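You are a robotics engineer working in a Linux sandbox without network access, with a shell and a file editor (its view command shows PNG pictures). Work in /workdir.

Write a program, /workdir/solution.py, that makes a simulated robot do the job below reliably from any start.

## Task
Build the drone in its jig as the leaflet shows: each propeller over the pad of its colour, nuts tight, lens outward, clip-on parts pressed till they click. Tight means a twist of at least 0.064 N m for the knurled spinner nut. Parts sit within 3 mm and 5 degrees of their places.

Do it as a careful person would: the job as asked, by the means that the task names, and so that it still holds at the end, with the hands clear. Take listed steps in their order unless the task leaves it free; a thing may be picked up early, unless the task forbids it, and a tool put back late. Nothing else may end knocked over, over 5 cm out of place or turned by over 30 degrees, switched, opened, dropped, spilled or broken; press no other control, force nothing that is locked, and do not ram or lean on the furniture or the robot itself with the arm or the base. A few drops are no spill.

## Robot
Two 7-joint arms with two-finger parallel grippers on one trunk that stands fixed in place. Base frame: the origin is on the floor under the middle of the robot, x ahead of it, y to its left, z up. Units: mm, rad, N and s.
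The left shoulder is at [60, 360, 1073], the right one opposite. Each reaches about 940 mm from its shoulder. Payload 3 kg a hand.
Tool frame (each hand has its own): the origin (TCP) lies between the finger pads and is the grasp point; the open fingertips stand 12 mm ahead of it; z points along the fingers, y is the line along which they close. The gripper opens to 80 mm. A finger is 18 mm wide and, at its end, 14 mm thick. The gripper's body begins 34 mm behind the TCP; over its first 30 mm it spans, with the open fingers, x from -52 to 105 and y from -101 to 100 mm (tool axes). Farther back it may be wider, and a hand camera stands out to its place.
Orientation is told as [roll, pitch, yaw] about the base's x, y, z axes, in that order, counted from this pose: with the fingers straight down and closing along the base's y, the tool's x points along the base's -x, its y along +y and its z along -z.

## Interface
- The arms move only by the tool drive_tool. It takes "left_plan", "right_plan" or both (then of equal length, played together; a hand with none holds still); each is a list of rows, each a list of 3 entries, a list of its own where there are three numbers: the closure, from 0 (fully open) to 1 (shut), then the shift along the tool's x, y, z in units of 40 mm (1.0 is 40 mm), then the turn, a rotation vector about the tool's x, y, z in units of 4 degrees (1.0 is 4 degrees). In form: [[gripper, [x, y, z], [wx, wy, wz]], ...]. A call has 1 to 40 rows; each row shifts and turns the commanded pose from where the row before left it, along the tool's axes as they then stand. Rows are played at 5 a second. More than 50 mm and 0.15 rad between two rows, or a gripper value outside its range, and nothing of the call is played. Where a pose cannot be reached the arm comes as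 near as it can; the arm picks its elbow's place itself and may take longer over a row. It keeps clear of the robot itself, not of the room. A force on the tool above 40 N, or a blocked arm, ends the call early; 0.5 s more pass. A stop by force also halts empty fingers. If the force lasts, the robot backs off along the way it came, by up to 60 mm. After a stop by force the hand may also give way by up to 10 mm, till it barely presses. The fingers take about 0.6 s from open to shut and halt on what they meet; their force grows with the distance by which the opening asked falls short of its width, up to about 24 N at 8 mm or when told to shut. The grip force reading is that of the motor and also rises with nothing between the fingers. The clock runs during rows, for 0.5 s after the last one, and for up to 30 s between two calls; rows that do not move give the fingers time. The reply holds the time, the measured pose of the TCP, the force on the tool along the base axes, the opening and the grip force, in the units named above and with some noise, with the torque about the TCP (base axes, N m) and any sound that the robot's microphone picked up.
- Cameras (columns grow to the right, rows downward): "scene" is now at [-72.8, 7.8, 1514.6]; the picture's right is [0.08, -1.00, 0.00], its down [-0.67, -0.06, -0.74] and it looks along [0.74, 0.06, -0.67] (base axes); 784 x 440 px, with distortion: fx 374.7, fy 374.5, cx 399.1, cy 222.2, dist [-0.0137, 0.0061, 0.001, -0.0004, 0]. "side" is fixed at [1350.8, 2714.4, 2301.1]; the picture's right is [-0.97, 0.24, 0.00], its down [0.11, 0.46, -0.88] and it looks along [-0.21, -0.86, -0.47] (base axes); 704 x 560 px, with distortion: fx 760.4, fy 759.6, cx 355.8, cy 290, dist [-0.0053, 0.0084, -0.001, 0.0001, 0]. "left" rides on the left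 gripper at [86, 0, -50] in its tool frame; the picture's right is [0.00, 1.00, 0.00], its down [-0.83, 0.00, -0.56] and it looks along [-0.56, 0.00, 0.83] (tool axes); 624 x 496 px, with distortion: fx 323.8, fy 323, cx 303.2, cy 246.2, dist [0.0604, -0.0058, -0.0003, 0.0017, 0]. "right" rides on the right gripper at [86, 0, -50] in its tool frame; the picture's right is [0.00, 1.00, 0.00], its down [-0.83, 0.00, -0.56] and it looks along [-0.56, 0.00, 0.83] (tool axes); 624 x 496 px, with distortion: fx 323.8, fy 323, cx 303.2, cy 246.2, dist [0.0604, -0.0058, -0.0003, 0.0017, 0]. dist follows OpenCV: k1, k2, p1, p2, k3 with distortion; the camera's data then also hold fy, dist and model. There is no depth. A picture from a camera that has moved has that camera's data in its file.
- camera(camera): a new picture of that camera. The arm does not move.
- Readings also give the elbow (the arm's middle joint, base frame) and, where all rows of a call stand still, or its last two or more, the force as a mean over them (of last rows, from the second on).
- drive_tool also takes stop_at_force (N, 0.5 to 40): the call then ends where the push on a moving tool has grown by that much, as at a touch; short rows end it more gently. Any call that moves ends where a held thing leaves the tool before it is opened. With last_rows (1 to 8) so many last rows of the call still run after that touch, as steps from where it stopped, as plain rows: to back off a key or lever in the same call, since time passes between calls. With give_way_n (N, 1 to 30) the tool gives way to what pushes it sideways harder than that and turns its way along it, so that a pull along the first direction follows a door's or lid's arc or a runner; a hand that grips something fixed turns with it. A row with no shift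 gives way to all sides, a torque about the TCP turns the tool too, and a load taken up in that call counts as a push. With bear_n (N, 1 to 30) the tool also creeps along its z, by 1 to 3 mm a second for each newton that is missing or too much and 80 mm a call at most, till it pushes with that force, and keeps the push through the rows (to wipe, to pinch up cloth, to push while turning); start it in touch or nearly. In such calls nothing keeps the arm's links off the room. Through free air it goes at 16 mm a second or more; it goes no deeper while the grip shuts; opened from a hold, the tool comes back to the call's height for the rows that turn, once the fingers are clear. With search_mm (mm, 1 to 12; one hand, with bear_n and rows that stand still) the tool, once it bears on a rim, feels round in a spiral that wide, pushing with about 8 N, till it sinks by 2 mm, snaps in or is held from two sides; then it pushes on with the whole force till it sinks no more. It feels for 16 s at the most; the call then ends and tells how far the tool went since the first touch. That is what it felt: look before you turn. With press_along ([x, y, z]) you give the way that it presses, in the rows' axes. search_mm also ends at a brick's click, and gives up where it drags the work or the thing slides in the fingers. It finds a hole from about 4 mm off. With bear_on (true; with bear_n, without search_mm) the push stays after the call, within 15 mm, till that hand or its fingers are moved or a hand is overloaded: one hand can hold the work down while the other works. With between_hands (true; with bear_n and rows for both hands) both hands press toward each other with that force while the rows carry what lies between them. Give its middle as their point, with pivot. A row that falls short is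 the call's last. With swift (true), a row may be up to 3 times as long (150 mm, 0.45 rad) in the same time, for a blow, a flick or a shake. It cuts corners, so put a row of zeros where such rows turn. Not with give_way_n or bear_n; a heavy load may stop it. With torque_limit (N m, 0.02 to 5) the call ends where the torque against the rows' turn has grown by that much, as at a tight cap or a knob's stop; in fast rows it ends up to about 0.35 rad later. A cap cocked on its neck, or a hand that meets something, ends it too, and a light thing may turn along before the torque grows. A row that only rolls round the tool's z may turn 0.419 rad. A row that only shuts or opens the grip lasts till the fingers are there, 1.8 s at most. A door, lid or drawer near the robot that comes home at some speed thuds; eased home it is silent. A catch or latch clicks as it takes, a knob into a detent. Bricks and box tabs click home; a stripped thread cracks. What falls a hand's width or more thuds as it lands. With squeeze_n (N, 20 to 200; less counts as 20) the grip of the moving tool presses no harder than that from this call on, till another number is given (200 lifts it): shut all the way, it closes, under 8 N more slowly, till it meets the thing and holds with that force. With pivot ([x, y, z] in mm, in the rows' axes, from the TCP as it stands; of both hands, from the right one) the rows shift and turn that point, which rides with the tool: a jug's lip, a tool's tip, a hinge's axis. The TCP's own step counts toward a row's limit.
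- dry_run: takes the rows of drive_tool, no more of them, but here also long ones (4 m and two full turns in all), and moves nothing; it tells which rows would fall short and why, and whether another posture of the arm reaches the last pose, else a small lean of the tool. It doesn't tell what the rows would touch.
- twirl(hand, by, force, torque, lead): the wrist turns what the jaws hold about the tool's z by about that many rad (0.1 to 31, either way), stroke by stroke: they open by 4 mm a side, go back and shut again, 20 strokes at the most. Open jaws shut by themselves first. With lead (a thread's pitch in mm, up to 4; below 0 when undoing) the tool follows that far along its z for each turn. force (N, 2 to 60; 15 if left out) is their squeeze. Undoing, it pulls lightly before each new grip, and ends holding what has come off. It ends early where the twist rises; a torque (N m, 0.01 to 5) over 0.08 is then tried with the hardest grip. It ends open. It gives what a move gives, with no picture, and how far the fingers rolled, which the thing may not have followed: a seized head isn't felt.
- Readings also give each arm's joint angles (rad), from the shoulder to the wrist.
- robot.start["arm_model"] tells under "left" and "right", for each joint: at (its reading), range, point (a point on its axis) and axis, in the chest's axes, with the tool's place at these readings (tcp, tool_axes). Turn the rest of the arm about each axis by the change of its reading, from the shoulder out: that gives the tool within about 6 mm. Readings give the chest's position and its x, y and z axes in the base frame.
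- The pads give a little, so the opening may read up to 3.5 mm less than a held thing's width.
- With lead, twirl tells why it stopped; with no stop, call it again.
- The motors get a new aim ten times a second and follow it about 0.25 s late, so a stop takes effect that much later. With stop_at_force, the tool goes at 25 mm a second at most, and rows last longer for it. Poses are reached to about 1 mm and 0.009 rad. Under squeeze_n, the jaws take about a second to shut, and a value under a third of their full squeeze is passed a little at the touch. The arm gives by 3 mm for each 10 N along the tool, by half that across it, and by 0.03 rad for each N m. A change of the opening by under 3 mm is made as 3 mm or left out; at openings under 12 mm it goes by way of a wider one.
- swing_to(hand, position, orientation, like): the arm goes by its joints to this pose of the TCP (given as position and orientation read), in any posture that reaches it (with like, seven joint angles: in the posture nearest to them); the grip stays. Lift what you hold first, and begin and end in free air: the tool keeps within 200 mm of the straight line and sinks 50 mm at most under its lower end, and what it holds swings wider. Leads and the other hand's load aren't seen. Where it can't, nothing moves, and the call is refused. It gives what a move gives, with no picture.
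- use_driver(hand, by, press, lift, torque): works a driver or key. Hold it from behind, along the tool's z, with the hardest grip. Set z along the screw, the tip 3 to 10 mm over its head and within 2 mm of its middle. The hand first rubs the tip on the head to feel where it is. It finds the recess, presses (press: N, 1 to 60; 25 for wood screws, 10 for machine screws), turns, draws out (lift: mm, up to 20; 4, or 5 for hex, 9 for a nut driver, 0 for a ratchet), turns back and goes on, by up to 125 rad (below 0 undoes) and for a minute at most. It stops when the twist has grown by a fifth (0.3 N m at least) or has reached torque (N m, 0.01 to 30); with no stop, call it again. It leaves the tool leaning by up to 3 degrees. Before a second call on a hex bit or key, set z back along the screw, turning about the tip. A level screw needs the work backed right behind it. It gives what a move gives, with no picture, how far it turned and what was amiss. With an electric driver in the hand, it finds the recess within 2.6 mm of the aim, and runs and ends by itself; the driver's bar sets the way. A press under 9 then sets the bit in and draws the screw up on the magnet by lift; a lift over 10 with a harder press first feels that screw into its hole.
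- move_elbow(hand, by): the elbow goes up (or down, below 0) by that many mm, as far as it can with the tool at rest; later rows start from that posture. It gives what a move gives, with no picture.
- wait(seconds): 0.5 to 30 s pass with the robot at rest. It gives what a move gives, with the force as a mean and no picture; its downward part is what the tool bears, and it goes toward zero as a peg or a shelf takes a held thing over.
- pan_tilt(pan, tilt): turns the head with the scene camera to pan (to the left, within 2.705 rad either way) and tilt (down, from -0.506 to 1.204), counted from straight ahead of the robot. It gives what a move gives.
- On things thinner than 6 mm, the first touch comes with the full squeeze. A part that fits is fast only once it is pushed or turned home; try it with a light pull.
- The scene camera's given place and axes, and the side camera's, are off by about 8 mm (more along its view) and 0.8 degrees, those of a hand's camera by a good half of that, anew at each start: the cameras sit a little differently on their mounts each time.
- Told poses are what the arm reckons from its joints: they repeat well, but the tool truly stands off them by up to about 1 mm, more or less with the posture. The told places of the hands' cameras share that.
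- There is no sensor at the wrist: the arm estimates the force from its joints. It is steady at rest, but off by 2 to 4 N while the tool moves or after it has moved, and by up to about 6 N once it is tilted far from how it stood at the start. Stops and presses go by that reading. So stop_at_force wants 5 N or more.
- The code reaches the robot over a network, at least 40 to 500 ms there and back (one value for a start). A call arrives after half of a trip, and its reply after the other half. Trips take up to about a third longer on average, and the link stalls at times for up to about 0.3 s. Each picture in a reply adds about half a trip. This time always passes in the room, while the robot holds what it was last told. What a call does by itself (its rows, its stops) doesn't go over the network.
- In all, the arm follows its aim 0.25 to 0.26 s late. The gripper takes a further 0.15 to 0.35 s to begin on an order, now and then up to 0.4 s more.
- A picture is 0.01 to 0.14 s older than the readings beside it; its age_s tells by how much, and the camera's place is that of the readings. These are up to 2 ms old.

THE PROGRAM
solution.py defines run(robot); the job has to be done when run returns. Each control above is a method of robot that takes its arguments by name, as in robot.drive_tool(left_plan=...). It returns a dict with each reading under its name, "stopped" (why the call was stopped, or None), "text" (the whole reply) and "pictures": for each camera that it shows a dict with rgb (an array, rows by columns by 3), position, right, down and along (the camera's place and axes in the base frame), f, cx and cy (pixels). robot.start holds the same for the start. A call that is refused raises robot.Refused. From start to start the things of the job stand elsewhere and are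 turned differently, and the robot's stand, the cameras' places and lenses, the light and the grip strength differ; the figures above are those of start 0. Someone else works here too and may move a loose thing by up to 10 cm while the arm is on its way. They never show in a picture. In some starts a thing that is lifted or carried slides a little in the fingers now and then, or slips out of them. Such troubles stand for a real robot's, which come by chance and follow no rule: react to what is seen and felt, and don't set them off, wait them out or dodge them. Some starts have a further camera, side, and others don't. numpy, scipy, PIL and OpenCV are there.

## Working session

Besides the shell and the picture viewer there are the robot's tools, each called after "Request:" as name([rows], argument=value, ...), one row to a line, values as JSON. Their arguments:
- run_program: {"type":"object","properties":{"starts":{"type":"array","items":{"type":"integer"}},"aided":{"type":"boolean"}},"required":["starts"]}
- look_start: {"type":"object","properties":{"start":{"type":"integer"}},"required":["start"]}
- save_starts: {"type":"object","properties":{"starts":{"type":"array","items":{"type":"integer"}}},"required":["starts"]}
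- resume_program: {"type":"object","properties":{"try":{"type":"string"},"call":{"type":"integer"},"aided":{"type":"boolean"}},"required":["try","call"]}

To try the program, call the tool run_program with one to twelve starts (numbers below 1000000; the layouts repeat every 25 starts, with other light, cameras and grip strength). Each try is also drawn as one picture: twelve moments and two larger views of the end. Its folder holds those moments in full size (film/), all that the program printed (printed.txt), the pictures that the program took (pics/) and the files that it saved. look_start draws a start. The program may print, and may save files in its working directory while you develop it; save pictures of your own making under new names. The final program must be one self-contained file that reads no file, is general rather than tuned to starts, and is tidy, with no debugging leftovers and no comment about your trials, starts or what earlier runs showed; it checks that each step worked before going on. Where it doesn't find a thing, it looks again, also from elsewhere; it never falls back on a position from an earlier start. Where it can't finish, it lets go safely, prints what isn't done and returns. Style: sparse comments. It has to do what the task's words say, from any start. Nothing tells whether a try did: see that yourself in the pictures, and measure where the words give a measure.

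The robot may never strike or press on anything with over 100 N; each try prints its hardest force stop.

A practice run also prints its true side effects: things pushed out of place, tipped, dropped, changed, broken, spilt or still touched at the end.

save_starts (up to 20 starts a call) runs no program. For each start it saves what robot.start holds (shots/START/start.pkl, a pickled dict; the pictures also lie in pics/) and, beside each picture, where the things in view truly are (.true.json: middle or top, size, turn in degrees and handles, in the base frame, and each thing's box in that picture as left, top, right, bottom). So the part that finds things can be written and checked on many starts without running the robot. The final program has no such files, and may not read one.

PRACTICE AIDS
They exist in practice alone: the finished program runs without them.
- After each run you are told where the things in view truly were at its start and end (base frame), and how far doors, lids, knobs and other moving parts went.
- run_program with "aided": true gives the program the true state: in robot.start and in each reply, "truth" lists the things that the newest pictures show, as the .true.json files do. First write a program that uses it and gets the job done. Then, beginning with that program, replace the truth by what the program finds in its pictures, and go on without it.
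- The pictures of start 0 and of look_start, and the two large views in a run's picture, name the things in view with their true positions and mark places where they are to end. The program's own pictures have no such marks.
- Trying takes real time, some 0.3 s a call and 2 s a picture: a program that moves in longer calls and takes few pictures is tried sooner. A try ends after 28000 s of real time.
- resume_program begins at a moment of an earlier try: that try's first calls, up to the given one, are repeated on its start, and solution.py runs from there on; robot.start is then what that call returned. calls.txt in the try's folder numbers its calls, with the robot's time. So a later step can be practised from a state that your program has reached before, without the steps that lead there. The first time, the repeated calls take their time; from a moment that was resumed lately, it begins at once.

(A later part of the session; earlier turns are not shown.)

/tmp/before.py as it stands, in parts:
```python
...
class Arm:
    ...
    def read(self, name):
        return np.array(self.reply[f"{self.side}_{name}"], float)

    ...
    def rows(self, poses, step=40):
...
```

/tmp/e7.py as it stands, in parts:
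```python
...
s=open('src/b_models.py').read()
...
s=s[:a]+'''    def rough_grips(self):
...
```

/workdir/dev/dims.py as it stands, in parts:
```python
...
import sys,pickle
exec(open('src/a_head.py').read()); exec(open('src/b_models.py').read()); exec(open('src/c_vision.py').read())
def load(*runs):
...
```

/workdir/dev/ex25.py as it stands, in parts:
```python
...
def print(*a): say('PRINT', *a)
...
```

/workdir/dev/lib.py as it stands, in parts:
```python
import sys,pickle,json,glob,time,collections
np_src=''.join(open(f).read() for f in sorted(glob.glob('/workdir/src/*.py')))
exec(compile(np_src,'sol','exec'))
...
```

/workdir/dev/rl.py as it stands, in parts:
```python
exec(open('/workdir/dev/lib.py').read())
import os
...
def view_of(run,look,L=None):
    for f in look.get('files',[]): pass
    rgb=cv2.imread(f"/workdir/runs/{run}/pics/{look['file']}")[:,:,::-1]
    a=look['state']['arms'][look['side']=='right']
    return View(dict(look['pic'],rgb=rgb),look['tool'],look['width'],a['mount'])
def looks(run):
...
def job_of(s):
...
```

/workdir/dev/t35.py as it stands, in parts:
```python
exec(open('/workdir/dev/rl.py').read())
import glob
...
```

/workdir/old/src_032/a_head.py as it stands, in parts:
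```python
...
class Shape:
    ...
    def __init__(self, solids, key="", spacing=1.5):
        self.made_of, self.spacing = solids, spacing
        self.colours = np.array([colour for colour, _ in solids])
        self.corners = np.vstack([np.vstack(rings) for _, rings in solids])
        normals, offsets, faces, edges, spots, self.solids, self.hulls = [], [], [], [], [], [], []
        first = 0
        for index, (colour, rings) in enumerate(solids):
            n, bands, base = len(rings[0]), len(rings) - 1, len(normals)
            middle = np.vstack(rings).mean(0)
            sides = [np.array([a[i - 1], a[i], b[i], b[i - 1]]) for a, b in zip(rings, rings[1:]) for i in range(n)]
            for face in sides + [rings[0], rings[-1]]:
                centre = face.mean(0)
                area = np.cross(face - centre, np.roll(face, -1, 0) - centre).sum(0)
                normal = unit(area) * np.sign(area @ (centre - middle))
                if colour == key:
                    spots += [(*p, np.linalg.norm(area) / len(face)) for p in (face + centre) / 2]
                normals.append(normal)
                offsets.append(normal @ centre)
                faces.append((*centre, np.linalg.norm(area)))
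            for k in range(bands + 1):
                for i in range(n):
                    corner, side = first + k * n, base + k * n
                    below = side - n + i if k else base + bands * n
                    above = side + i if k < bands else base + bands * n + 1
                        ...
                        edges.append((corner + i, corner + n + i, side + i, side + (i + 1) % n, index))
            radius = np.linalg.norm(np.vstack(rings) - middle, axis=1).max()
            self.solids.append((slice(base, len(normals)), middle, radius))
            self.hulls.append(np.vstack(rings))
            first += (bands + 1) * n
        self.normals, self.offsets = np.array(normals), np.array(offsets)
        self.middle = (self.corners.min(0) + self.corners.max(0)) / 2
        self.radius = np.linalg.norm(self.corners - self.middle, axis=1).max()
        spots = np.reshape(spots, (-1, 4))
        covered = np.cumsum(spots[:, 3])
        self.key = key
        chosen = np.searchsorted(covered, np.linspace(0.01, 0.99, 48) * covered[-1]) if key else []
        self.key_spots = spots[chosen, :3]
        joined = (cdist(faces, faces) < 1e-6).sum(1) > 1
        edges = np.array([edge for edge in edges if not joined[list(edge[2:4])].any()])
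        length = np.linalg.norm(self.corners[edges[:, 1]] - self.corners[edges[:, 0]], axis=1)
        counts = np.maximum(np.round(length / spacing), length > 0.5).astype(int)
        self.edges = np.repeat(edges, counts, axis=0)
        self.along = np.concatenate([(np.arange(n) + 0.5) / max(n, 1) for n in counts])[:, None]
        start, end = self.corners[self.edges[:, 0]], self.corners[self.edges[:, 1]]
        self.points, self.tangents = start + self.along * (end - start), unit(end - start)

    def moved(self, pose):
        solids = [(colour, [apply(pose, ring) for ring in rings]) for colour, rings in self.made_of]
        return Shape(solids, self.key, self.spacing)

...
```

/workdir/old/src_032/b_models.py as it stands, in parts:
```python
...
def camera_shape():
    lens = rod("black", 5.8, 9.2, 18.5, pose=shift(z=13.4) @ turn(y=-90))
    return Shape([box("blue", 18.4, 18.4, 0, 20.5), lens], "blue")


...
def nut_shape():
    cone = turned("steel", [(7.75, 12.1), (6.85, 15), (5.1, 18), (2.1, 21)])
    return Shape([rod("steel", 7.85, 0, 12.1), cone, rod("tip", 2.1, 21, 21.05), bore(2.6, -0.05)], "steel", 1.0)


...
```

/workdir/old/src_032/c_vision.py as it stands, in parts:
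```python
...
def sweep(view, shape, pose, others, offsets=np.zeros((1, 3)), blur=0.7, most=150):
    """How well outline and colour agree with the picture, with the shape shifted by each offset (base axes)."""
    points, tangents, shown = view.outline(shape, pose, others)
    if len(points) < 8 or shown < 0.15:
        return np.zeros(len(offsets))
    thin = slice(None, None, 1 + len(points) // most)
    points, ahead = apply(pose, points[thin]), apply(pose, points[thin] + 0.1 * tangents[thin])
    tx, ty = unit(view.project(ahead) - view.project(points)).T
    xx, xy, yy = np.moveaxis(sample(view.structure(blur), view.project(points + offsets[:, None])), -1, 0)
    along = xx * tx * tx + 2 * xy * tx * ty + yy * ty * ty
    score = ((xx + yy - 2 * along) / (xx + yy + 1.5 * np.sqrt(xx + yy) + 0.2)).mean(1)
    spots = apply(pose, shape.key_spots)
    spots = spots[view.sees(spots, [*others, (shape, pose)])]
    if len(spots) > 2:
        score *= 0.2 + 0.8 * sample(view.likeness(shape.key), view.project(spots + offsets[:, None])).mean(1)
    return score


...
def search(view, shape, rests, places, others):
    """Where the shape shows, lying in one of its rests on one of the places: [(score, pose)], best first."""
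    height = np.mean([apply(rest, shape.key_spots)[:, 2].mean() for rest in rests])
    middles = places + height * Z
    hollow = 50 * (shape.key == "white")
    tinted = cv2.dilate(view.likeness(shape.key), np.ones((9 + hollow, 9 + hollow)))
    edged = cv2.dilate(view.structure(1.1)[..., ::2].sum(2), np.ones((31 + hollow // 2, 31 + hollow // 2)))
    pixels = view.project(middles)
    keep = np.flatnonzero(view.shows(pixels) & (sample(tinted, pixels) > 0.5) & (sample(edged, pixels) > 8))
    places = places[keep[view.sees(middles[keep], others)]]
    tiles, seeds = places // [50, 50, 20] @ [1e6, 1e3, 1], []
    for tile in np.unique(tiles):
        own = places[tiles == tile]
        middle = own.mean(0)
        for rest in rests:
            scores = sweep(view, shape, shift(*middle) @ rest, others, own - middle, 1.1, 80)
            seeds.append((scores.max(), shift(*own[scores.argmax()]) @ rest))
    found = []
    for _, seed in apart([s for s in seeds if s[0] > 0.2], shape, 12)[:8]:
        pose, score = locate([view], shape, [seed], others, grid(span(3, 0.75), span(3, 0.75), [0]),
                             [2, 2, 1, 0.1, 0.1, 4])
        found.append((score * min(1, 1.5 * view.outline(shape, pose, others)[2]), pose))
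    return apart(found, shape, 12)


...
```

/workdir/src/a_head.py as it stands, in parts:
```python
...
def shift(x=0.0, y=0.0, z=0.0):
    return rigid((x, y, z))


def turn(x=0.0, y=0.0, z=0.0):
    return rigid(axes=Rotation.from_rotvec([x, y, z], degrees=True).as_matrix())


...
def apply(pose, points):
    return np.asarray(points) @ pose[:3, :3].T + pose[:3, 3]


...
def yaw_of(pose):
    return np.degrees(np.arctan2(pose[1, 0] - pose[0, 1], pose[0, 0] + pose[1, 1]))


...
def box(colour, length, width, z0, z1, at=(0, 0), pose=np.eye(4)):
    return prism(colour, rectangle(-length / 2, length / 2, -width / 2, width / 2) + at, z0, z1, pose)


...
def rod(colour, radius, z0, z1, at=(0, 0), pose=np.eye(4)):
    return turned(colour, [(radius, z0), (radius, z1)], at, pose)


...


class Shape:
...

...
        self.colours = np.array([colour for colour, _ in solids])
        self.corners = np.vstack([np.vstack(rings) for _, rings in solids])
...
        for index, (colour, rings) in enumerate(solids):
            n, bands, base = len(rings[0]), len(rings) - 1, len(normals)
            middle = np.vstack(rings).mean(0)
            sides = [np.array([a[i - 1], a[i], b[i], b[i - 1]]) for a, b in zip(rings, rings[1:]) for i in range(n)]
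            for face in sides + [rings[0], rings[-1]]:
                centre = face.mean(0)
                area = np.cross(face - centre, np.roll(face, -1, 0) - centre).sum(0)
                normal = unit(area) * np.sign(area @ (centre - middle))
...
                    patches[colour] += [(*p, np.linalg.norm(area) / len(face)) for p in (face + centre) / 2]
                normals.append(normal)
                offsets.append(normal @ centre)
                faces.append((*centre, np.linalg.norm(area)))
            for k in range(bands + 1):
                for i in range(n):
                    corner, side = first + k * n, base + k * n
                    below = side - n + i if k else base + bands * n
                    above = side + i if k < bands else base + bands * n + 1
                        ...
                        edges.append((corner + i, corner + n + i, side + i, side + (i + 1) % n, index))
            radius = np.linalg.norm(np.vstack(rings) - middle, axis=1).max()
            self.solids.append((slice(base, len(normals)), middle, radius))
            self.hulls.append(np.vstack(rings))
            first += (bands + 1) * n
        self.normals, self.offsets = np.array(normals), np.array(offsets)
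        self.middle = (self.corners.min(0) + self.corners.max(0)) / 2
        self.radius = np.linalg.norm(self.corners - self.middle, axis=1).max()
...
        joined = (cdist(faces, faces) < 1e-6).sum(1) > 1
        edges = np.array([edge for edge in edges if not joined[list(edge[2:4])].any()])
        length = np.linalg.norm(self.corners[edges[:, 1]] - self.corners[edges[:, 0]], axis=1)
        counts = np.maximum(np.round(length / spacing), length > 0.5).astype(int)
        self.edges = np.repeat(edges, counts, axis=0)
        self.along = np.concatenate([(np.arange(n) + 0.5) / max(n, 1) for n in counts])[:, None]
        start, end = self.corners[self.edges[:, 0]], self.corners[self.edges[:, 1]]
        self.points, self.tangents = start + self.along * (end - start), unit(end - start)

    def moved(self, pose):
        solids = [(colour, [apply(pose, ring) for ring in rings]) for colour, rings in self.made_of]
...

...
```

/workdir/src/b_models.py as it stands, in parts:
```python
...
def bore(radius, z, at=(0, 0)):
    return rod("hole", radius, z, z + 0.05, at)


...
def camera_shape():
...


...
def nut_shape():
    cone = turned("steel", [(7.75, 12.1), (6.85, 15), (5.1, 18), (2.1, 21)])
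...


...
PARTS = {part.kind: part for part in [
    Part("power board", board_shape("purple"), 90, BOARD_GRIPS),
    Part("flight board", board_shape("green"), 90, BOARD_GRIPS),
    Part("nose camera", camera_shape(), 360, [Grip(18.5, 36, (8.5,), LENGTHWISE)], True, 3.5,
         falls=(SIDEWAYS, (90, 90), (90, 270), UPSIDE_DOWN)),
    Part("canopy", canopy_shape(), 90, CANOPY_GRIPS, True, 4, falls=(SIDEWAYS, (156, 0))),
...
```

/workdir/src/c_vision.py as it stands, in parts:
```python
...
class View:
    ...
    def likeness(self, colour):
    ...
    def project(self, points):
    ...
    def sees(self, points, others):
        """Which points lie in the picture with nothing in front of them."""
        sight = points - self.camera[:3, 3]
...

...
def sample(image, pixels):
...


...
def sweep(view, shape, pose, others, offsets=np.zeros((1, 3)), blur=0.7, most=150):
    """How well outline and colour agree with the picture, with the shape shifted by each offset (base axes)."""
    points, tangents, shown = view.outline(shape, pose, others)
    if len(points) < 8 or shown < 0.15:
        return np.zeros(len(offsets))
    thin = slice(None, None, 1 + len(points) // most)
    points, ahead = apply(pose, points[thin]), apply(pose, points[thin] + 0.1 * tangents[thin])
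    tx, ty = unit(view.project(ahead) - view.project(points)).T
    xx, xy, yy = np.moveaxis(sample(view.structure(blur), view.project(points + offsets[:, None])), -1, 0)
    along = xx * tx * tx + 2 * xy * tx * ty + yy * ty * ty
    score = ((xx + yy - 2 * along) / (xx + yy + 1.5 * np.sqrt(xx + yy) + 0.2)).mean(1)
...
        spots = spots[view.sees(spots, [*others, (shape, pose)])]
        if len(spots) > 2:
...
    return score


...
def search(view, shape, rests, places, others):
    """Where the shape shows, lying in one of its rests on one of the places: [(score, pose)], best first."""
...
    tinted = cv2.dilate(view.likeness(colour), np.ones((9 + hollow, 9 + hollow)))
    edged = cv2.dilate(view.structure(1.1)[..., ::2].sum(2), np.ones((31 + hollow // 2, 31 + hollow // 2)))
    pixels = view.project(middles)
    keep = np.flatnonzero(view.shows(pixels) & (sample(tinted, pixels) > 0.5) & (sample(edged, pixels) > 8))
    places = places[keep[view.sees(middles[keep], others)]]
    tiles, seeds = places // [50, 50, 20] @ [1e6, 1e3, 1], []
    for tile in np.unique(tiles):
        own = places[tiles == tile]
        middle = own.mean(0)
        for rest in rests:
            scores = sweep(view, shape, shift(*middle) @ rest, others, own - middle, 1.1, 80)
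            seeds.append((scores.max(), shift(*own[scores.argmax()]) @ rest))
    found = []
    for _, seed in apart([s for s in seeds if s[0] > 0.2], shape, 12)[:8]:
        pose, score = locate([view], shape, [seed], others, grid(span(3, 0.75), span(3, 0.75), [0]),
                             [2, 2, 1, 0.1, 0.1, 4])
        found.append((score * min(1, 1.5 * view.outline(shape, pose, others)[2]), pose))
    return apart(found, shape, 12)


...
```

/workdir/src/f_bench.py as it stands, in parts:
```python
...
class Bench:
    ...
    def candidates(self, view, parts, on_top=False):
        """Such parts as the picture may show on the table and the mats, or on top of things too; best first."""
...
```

```bash
cd /workdir && diff -rq src old/src_032; cat > /tmp/p.py <<'E'
def sub(f,a,b):
    p='/workdir/src/'+f; s=open(p).read(); assert s.count(a)==1,(f,a,s.count(a)); open(p,'w').write(s.replace(a,b))
A,B,C,F,G='a_head.py','b_models.py','c_vision.py','f_bench.py','g_job.py'
sub(A,'''class Shape:
    """Convex solids, with points along their edges and spots on the faces that have the key colour."""

    def __init__(self, solids, key="", spacing=1.5):
        self.made_of, self.spacing = solids, spacing
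''','''def spread_evenly(patches, count=48):
    """Points picked by area from (x, y, z, area) rows."""
    covered = np.cumsum([patch[3] for patch in patches])
    return np.array(patches)[np.searchsorted(covered, np.linspace(0.01, 0.99, count) * covered[-1]), :3]


class Shape:
    """Convex solids, with points along their edges and spots on the faces that have one of the key colours."""

    def __init__(self, solids, *keys, spacing=1.5):
        self.made_of, self.keys, self.spacing = solids, keys, spacing
''')
sub(A,'''        normals, offsets, faces, edges, spots, self.solids, self.hulls = [], [], [], [], [], [], []
        first = 0
''','''        normals, offsets, faces, edges, self.solids, self.hulls = [], [], [], [], [], []
        patches, first = {key: [] for key in keys}, 0
''')
sub(A,'''                if colour == key:
                    spots += [''','''                if colour in keys:
                    patches[colour] += [''')
sub(A,'''        spots = np.reshape(spots, (-1, 4))
        covered = np.cumsum(spots[:, 3])
        self.key = key
        chosen = np.searchsorted(covered, np.linspace(0.01, 0.99, 48) * covered[-1]) if key else []
        self.key_spots = spots[chosen, :3]
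''','''        self.spots = {key: spread_evenly(patches[key]) for key in keys}
''')
sub(A,"Shape(solids, self.key, self.spacing)","Shape(solids, *self.keys, spacing=self.spacing)")
sub(B,'''    lens = rod("black", 5.8, 9.2, 18.5, pose=shift(z=13.4) @ turn(y=-90))
    return Shape([box("blue", 18.4, 18.4, 0, 20.5), lens], "blue")''','''    ahead = shift(z=13.4) @ turn(y=-90)
    lens = [rod("black", 5.8, 9.2, 18.1, pose=ahead), rod("glass", 4.2, 18.1, 18.5, pose=ahead)]
    return Shape([box("blue", 18.4, 18.4, 0, 20.5), *lens], "blue", "black")''')
sub(B,'bore(2.6, -0.05)], "steel", 1.0)','bore(2.6, -0.05)], "steel", spacing=1.0)')
sub(C,'''    spots = apply(pose, shape.key_spots)
    spots = spots[view.sees(spots, [*others, (shape, pose)])]
    if len(spots) > 2:
        score *= 0.2 + 0.8 * sample(view.likeness(shape.key), view.project(spots + offsets[:, None])).mean(1)
''','''    for colour, spots in shape.spots.items():
        spots = apply(pose, spots)
        spots = spots[view.sees(spots, [*others, (shape, pose)])]
        if len(spots) > 2:
            score *= 0.2 + 0.8 * sample(view.likeness(colour), view.project(spots + offsets[:, None])).mean(1)
''')
sub(C,'''    height = np.mean([apply(rest, shape.key_spots)[:, 2].mean() for rest in rests])
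    middles = places + height * Z
    hollow = 50 * (shape.key == "white")
    tinted = cv2.dilate(view.likeness(shape.key), ''','''    colour = shape.keys[0]
    middles = places + np.mean([apply(rest, shape.spots[colour])[:, 2].mean() for rest in rests]) * Z
    hollow = 50 * (colour == "white")
    tinted = cv2.dilate(view.likeness(colour), ''')
E
python3 /tmp/p.py && grep -n "Shape(" src/*.py | grep -v "def \|class " | cut -c1-200 | grep -v '"[a-z]*")$' | head -30
cat > dev/t36.py <<'E'
# stock detection of the nose camera: yaw and score (SRC=dir picks the source)
import os
src=open('/workdir/dev/lib.py').read().replace('/workdir/src/',os.environ.get('SRC','/workdir/src')+'/')
exec(open('/workdir/dev/rl.py').read().replace("exec(open('/workdir/dev/lib.py').read())",'exec(src)'))
for run in sys.argv[1:]:
    out=[]
    for l in looks(run):
        if l['why']=='look_at' and l['state']['frame'] is not None and not l['state']['built'] and not l['state']['pins'] and l['side']=='right' and l['call']>22:
            j=job_of(l['state']); j.loose=[t for t in j.loose if t.kind!='nose camera']; v=view_of(run,l)
            out+= [f"{t.score:.2f}@{yaw_of(t.pose):.0f}" for t in j.candidates(v,[PARTS['nose camera']])[:2]]+['|']
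    print(run,*out,flush=True)
E
R="033_start116 $(ls runs | grep '^029_' | tr '\n' ' ')"; (SRC=/workdir/old/src_032 OMP_NUM_THREADS=1 python3 dev/t36.py $R > /tmp/o.txt 2>&1 &  OMP_NUM_THREADS=1 python3 dev/t36.py $R > /tmp/n.txt 2>&1; wait); paste /tmp/o.txt /tmp/n.txt | column -t -s$'\t'
```

```text
src/a_head.py:176:        return Shape(solids, *self.keys, spacing=self.spacing)
src/b_models.py:32:    return Shape(solids + walls(67.9, 41, 2.6, 8.4, BATTERY_X) + walls(26, 26, 2.8, 5.5, CAMERA_X), spacing=2)
src/b_models.py:38:    return Shape([box("white", 158, 178, TABLE, JIG_TOP)] + cups + tabs, spacing=20)
src/b_models.py:47:    return Shape(solids, colour)
src/b_models.py:76:    return Shape([rod(colour, 7, 0, 9.5), bore(2.9, 9.5)] + blades, colour)
src/b_models.py:81:    return Shape([rod("steel", 7.85, 0, 12.1), cone, rod("tip", 2.1, 21, 21.05), bore(2.6, -0.05)], "steel", spacing=1.0)
src/b_models.py:89:    return Shape([rod("brass", 5.9, 0, 12.8), bore(3.4, 12.8), rod("black", 2.4, 12.8, 50),
src/b_models.py:103:    return Shape(solids)
src/b_models.py:195:PINS = {0: Shape([rod("steel", 2, 0, 7)]), 7.8: Shape([rod("steel", 5, 0, 7.8), rod("steel", 2, 7.8, 15)])}
src/b_models.py:196:LEAFLET = Shape([box("white", 4, LEAFLET_WIDTH + 20, 0, 295, pose=LEAFLET_LEAN)], spacing=20)
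src/b_models.py:215:    Part("puck", Shape([rod("black", 12.9, 0, 11.8)], "black"), 0, [Grip(25.8, 40, (2.5,))], True, 3.3, 0, (SIDEWAYS,)),bash: column: command not found
```

```bash
cd /workdir && ls && ls src dev && paste /tmp/o.txt /tmp/n.txt | head -80
```

```text
__pycache__
dev
old
pics
runs
shots
solution.py
src
start0
v
dev:
P_frame.pkl
P_frame2.pkl
P_frame3.pkl
P_frame4.pkl
P_frame5.pkl
base.py
cal0.pkl
col.py
col2.py
debug.py
dims.py
dims2.py
drops.py
ex1.py
ex10.py
ex11.py
ex12.py
ex13.py
ex2.py
ex20.py
ex21.py
ex22.py
ex23.py
ex24.py
ex25.py
ex3.py
ex4.py
ex5.py
ex6.py
ex7.py
ex8.py
ex9.py
ex_res.py
ex_stop.py
fit_fing.py
fit_frame.py
fit_nut.py
fit_parts.py
geo.py
h1.py
h2.py
h3.py
h4.py
h5.py
h6.py
h7.py
h8.py
lay.pkl
lib.py
mk.sh
mock.py
mont.py
p1.py
p2.py
p3.py
res.py
rl.py
seconds.pkl
seg.sh
show.py
sub.py
t1.py
t10.py
t11.py
t12.py
t13.py
t14.py
t15.py
t16.py
t17.py
t18.py
t19.py
t2.py
t20.py
t21.py
t22.py
t23.py
t24.py
t25.py
t26.py
t27.py
t28.py
t29.py
t3.py
t30.py
t31.py
t32.py
t33.py
t34.py
t35.py
t36.py
t4.py
t5.py
t6.py
t7.py
t8.py
t9.py
v1.py
v2.py
v3.py
v4.py
v5.py
xlib.py

src:
a_head.py
b_models.py
c_vision.py
d_arm.py
e_plan.py
f_bench.py
g_job.py
033_start116 0.35@-88 | |	033_start116 0.30@3 | |
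029_start100 0.54@6 | 0.30@-170 |	029_start100 0.39@9 | 0.36@5 |
029_start101 0.47@-1 | 0.49@-1 |	029_start101 0.43@-1 | 0.35@-1 |
029_start102 0.45@-1 | |	029_start102 0.31@-1 | |
029_start103 0.49@-3 | |	029_start103 0.32@-3 | |
029_start104 0.53@1 | |	029_start104 0.28@0 | |
029_start105 0.48@-3 | |	029_start105 0.28@-3 | |
029_start106 0.50@0 | |	029_start106 0.43@0 | |
029_start107 0.61@2 | |	029_start107 0.43@2 | |
029_start108 0.46@3 | |	029_start108 0.34@3 | |
029_start109 0.63@-4 | 0.20@-1 |	029_start109 0.52@-5 | |
029_start110 0.63@-1 | |	029_start110 0.44@-1 | |
029_start111 0.61@2 | 0.62@2 |	029_start111 0.52@2 | 0.34@2 |
```

```bash
cd /workdir && cat src/b_models.py && cat dev/t36.py
```

```text
# ---------------------------------------------------------------- the kit (z up from each part's foot)

PADS = {"far left": ((84.6, 94.6), "teal"), "far right": ((84.6, -94.6), "orange"),
        "near right": ((-84.6, -94.6), "teal"), "near left": ((-84.6, 94.6), "orange")}
STACK_X, CAMERA_X, BATTERY_X, ANTENNA_X, POST_PITCH = -15.9, -65.7, 49.8, 96.7, 15.2
TABLE, MAT, JIG_TOP = -39.3, -33.6, -32.0
TABLE_FRONT, TABLE_SIDE = -237, 410
LEAFLET_WIDTH, LEAFLET_LEAN = 412, turn(y=25)
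NUT_LEAD = 0.8


def walls(length, width, thickness, height, x):
    return ([box("grey", thickness, width, 0, height, (x + s * (length - thickness) / 2, 0)) for s in (1, -1)]
            + [box("grey", length, thickness, 0, height, (x, s * (width - thickness) / 2)) for s in (1, -1)])


def bore(radius, z, at=(0, 0)):
    return rod("hole", radius, z, z + 0.05, at)


def frame_shape():
    """The drone's frame: z = 0 is the top of its plate, the nose points along -x."""
    solids = [prism("black", rectangle(-81.5, 105.3, -26.75, 26.75), -3.5, 0), rod("brass", 3, 0, 7.9, (ANTENNA_X, 0))]
    for (x, y), colour in PADS.values():
        outward = turn(z=np.degrees(np.arctan2(y, x)))
        solids += [prism("black", rectangle(32, np.hypot(x, y) - 16.5, -6.85, 6.85), -4.1, -0.4, outward),
                   rod(colour, 17.4, -5.2, 0.2, (x, y)),
                   turned("steel", [(2.4, 0.2), (2.4, 33.6), (1.5, 36.2)], (x, y)),
                   rod("brass", 1.45, 0, 22.5, (STACK_X + POST_PITCH * np.sign(x), POST_PITCH * np.sign(y)))]
    return Shape(solids + walls(67.9, 41, 2.6, 8.4, BATTERY_X) + walls(26, 26, 2.8, 5.5, CAMERA_X), spacing=2)


def jig_shape():
    cups = [box("white", 20, 20, JIG_TOP, -16, at) for at in itertools.product((55, -55), (62, -62))]
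    tabs = [box("steel", 34, 34, TABLE, -28, (0, y)) for y in (101, -101)]
    return Shape([box("white", 158, 178, TABLE, JIG_TOP)] + cups + tabs, spacing=20)


def board_shape(colour):
    solids = [box(colour, 37.9, 37.9, 3.3, 4.8), box("black", 10.2, 10.2, 4.8, 5.6)]
    for side in range(4):
        corner = apply(turn(z=90 * side), (POST_PITCH, POST_PITCH, 0))[:2]
        solids += [rod("grommet", 4.1, 0, 7.8, corner), bore(1.75, 7.8, corner),
                   box("white", 4.1, 14, 4.8, 7.1, (16.9, 0), turn(z=90 * side))]
    return Shape(solids, colour)


def camera_shape():
    ahead = shift(z=13.4) @ turn(y=-90)
    lens = [rod("black", 5.8, 9.2, 18.1, pose=ahead), rod("glass", 4.2, 18.1, 18.5, pose=ahead)]
    return Shape([box("blue", 18.4, 18.4, 0, 20.5), *lens], "blue", "black")


def canopy_shape():
    foot = rectangle(-23.6, 23.6, -23.6, 23.6)
    hollow = box("hole", 41, 41, -0.4, 0)
    shell = loft("white", [foot, foot, 0.71 * foot], [0, 24.5, 33])
    return Shape([shell, rod("black", 2.9, 33, 37.5), hollow], "white")


def battery_shape():
    foot, top = rectangle(-29.95, 29.95, -16.6, 16.6), rectangle(-28.9, 28.9, -15.55, 15.55)
    band = [rectangle(20.6, 29.97, -16.62, 16.62), rectangle(20.6, 28.9, -15.55, 15.55)]
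    bands = [loft("black", band, [26.25, 27.33], turn(z=end)) for end in (0, 180)]
    return Shape([loft("yellow", [foot, foot, top], [0, 26.25, 27.3]), bore(6.8, 27.3)] + bands, "yellow")


def propeller_shape(colour, hand):
    stations = [(6, 3.6, 2.85), (18, 7.6, 3.4), (36, 8.6, 2.6), (54.6, 6.1, 1.35), (63.3, 2.0, 0.45)]
    rings = [np.array([(x * half, y, 5.2 - hand * x * rise + z) for x, z in rectangle(-1, 1, -0.4, 0.4)])
             for y, half, rise in stations]
    blades = [(colour, [apply(side, inner), apply(side, outer)])
              for side in (turn(), turn(z=180)) for inner, outer in zip(rings, rings[1:])]
    return Shape([rod(colour, 7, 0, 9.5), bore(2.9, 9.5)] + blades, colour)


def nut_shape():
    cone = turned("steel", [(7.75, 12.1), (6.85, 15), (5.1, 18), (2.1, 21)])
    return Shape([rod("steel", 7.85, 0, 12.1), cone, rod("tip", 2.1, 21, 21.05), bore(2.6, -0.05)], "steel", spacing=1.0)


def motor_shape():
    return Shape([rod("black", 13.5, 0, 4), rod("red", 13.65, 4, 18.8), bore(2.75, 18.8)], "red")


def antenna_shape():
    return Shape([rod("brass", 5.9, 0, 12.8), bore(3.4, 12.8), rod("black", 2.4, 12.8, 50),
                  rod("red", 7.85, 50, 65.7)], "red")


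def finger_shape(opening):
    tip = np.array([(8.65, -5.2), (8.65, 9.7), (6, 12), (-6, 12), (-8.65, 9.7), (-8.65, -5.2)])
    neck = [rectangle(-9.5, 9.5, 18.5, 27), rectangle(-8.65, 8.65, 8.1, 15.4)]
    sideways = np.eye(4)[[0, 2, 1, 3]]
    solids = []
    for side in (1, -1):
        pose = np.diag([1, side, 1, 1]) @ shift(y=opening / 2)
        solids += [prism("pad", tip, 0, 9.35, pose @ sideways), prism("white", tip, 9.35, 14.1, pose @ sideways),
                   loft("white", neck, [-23, -5.2], pose),
                   prism("white", rectangle(-10.5, 10.5, 12, 28), -38, -23, pose)]
    return Shape(solids)


ROUND = tuple(range(0, 360, 10))
TILTS, STEEP_TILTS = (0, 8, 15, 21, 27, 32, 37, 41, 45), (-30, -24, -19, -14, 0, 10, 20, 30, 38, 45, 50, 58)


@dataclass(eq=False)
class Grip:
    """A way to hold a part: floors are heights of the fingers' lowest corner over its foot, sides are the
    directions that the hand may lean toward, and backs move the fingers against that direction."""
    width: float
    opening: float
    floors: tuple
    sides: tuple = ROUND
    backs: tuple = (0,)
    cost: float = 0
    rough: bool = False
    swivels: bool = False

    @property
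    def fingers(self):
        """In a rough grip the part may turn and let the fingers shut further."""
        return finger_points(0 if self.rough else self.width, self.opening)


@dataclass(eq=False)
class Part:
    """period: the turn after which it looks the same (0 if round); proud: the most that a light push leaves it
    over its seat; pin: its foot's height over the mat, if it comes on a pin; falls: the ways that it may
    fall over; rest: for a fallen part, the pose of the upright one in its axes."""
    kind: str
    shape: Shape
    period: float
    grips: list
    clicks: bool = False
    proud: float = 3
    pin: float = None
    falls: tuple = ()
    rest: np.ndarray = None

    @property
    def bladed(self):
        return "propeller" in self.kind

    @property
    def on_edge(self):
        return self.bladed and self.rest is not None and tilt_of(self.rest) > 55

    def rough_grips(self):
        """Grips that are only good enough to get the upright part out of a tight spot."""
        first = self.grips[0]
        floors = np.linspace(first.floors[0], min(self.shape.highest(np.eye(4)) - 4, first.floors[-1] + 6), 3)
        return grips_all_round(self.shape, floors, 20) if self.rest is None else []

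    def fallen(self, tip, side):
        """The part tipped over toward x, with the place to grip it over the origin."""
        middle = np.maximum(self.shape.middle, [-np.inf, -np.inf, self.grips[0].floors[0] + 4])
        rest = turn(y=tip) @ turn(z=side) @ shift(*-middle)
        rest = raised(rest, -self.shape.lowest(rest))
        shape = self.shape.moved(rest)
        floors = np.unique(np.maximum(shape.middle[2] - [12, 8, 5, 0], 1.5).round(1))
        return Part(self.kind, shape, 360, grips_all_round(shape, floors, 0), rest=rest)

    def tippings(self):
        """Turns that bring the fallen part upright, or from its head onto its side, and a cost for each.
        A turn may stop short where the part drops the rest of the way."""
        upright, tip = PARTS[self.kind], tilt_of(self.rest)
        goals = [turn(y=-tip) @ self.rest]
        if tip > 135:
            goals = [turn(y=90) @ turn(z=side + spin) for tip, side in upright.falls if tip == 90
                     for spin in range(0, 360, upright.period or 45)]
        for goal, short in itertools.product(goals, (0, 10, 20, 26)):
            corners = (upright.shape.corners - upright.shape.middle) @ (turn(y=1.35 * short) @ goal)[:3, :3].T
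            if not short or corners[corners[:, 2].argmin(), 0] > 0:
                yield turn(y=short) @ goal @ inv(self.rest), 0.3 * short


def grips_all_round(shape, floors, cost):
    grips = []
    for side, back in itertools.product(np.arange(0, 360, 22.5), (0, 20, 40)):
        along, across, _ = apply(shift(back) @ turn(z=-side), shape.points[shape.points[:, 2] > floors[0]]).T
        between = across[abs(along) < 9]
        if along.min() < -4 and len(between) and abs(between.min() + between.max()) < 6:
            opening = 2 * abs(across[abs(along) < 12]).max() + 12
            if opening < 80:
                askew = side % 180 > 0
                grips.append(Grip(np.ptp(between), opening, floors, (side,), (back,), cost + 25 * askew, True))
    return grips


FRAME, JIG = frame_shape(), jig_shape()
PINS = {0: Shape([rod("steel", 2, 0, 7)]), 7.8: Shape([rod("steel", 5, 0, 7.8), rod("steel", 2, 7.8, 15)])}
LEAFLET = Shape([box("white", 4, LEAFLET_WIDTH + 20, 0, 295, pose=LEAFLET_LEAN)], spacing=20)
SQUARE, LENGTHWISE = (0, 90, 180, 270), (0, 180)
SIDEWAYS, UPSIDE_DOWN = (90, 0), (180, 0)
BOARD_GRIPS = [Grip(38, 52, (2,), SQUARE)]
CANOPY_GRIPS = [Grip(47, 60, (10, 14), SQUARE), Grip(5.8, 24, (33.5,), cost=8, swivels=True)]
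HUB_GRIPS = [Grip(14, 32, (2,), (90, 270)), Grip(14, 44, (2,), (68, 112, 248, 292), cost=2),
             Grip(14, 54, (2,), (45, 135, 225, 315), cost=4)]
PARTS = {part.kind: part for part in [
    Part("power board", board_shape("purple"), 90, BOARD_GRIPS),
    Part("flight board", board_shape("green"), 90, BOARD_GRIPS),
    Part("nose camera", camera_shape(), 360, [Grip(18.5, 36, (8.5,), LENGTHWISE)], True, 3.5,
         falls=(SIDEWAYS, (90, 90), (90, 270), UPSIDE_DOWN)),
    Part("canopy", canopy_shape(), 90, CANOPY_GRIPS, True, 4, falls=(SIDEWAYS, (156, 0))),
    Part("battery", battery_shape(), 180, [Grip(33.5, 48, (11, 15, 19), LENGTHWISE, (0, 10, 20))], True, 7,
         falls=((90, 90), SIDEWAYS, UPSIDE_DOWN)),
    Part("motor", motor_shape(), 0, [Grip(27.3, 42, (4, 9))], pin=0, falls=(SIDEWAYS, UPSIDE_DOWN)),
    Part("orange propeller", propeller_shape("orange", 1), 180, HUB_GRIPS, pin=7.8, falls=((45, 0), SIDEWAYS)),
    Part("teal propeller", propeller_shape("teal", -1), 180, HUB_GRIPS, pin=7.8, falls=((45, 0), SIDEWAYS)),
    Part("nut", nut_shape(), 0, [Grip(15.7, 28, (2.5,))], False, 7.2, 0, (SIDEWAYS,)),
    Part("puck", Shape([rod("black", 12.9, 0, 11.8)], "black"), 0, [Grip(25.8, 40, (2.5,))], True, 3.3, 0, (SIDEWAYS,)),
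    Part("antenna", antenna_shape(), 0, [Grip(15.7, 32, (48,))], True, 5, 0, (SIDEWAYS,)),
]}
FALLEN = {kind: [part.fallen(*fall) for fall in part.falls] for kind, part in PARTS.items()}


@dataclass(eq=False)
class Step:
    """seat: the part's place in the frame's axes; entry: how far over it the part meets its guides."""
    name: str
    kind: str
    seat: np.ndarray
    entry: float
    spins: bool = False


MOTORS = [Step(f"{pad} motor", "motor", shift(*at, 0.2), 36, True) for pad, (at, _) in PADS.items()]
PROPELLERS = [Step(f"{pad} propeller", f"{colour} propeller", shift(*at, 19), 17.2, True)
              for pad, (at, colour) in PADS.items()]
NUTS = [Step(f"{pad} nut", "nut", shift(*at, 28.5), 7.7, True) for pad, (at, _) in PADS.items()]
STEPS = [
    Step("power board", "power board", shift(STACK_X), 22.5),
    Step("flight board", "flight board", shift(STACK_X, 0, 8), 14.5),
    Step("nose camera", "nose camera", shift(CAMERA_X), 5.5),
    Step("canopy", "canopy", shift(STACK_X), 23),
    Step("battery", "battery", shift(BATTERY_X, 0, 0.6), 8.4),
    *MOTORS, *PROPELLERS, *NUTS,
    Step("antenna", "antenna", shift(ANTENNA_X), 7.9, True),
    Step("puck", "puck", shift(STACK_X, 0, 33), 4.5, True),
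]
# stock detection of the nose camera: yaw and score (SRC=dir picks the source)
import os
src=open('/workdir/dev/lib.py').read().replace('/workdir/src/',os.environ.get('SRC','/workdir/src')+'/')
exec(open('/workdir/dev/rl.py').read().replace("exec(open('/workdir/dev/lib.py').read())",'exec(src)'))
for run in sys.argv[1:]:
    out=[]
    for l in looks(run):
        if l['why']=='look_at' and l['state']['frame'] is not None and not l['state']['built'] and not l['state']['pins'] and l['side']=='right' and l['call']>22:
            j=job_of(l['state']); j.loose=[t for t in j.loose if t.kind!='nose camera']; v=view_of(run,l)
            out+= [f"{t.score:.2f}@{yaw_of(t.pose):.0f}" for t in j.candidates(v,[PARTS['nose camera']])[:2]]+['|']
    print(run,*out,flush=True)
```

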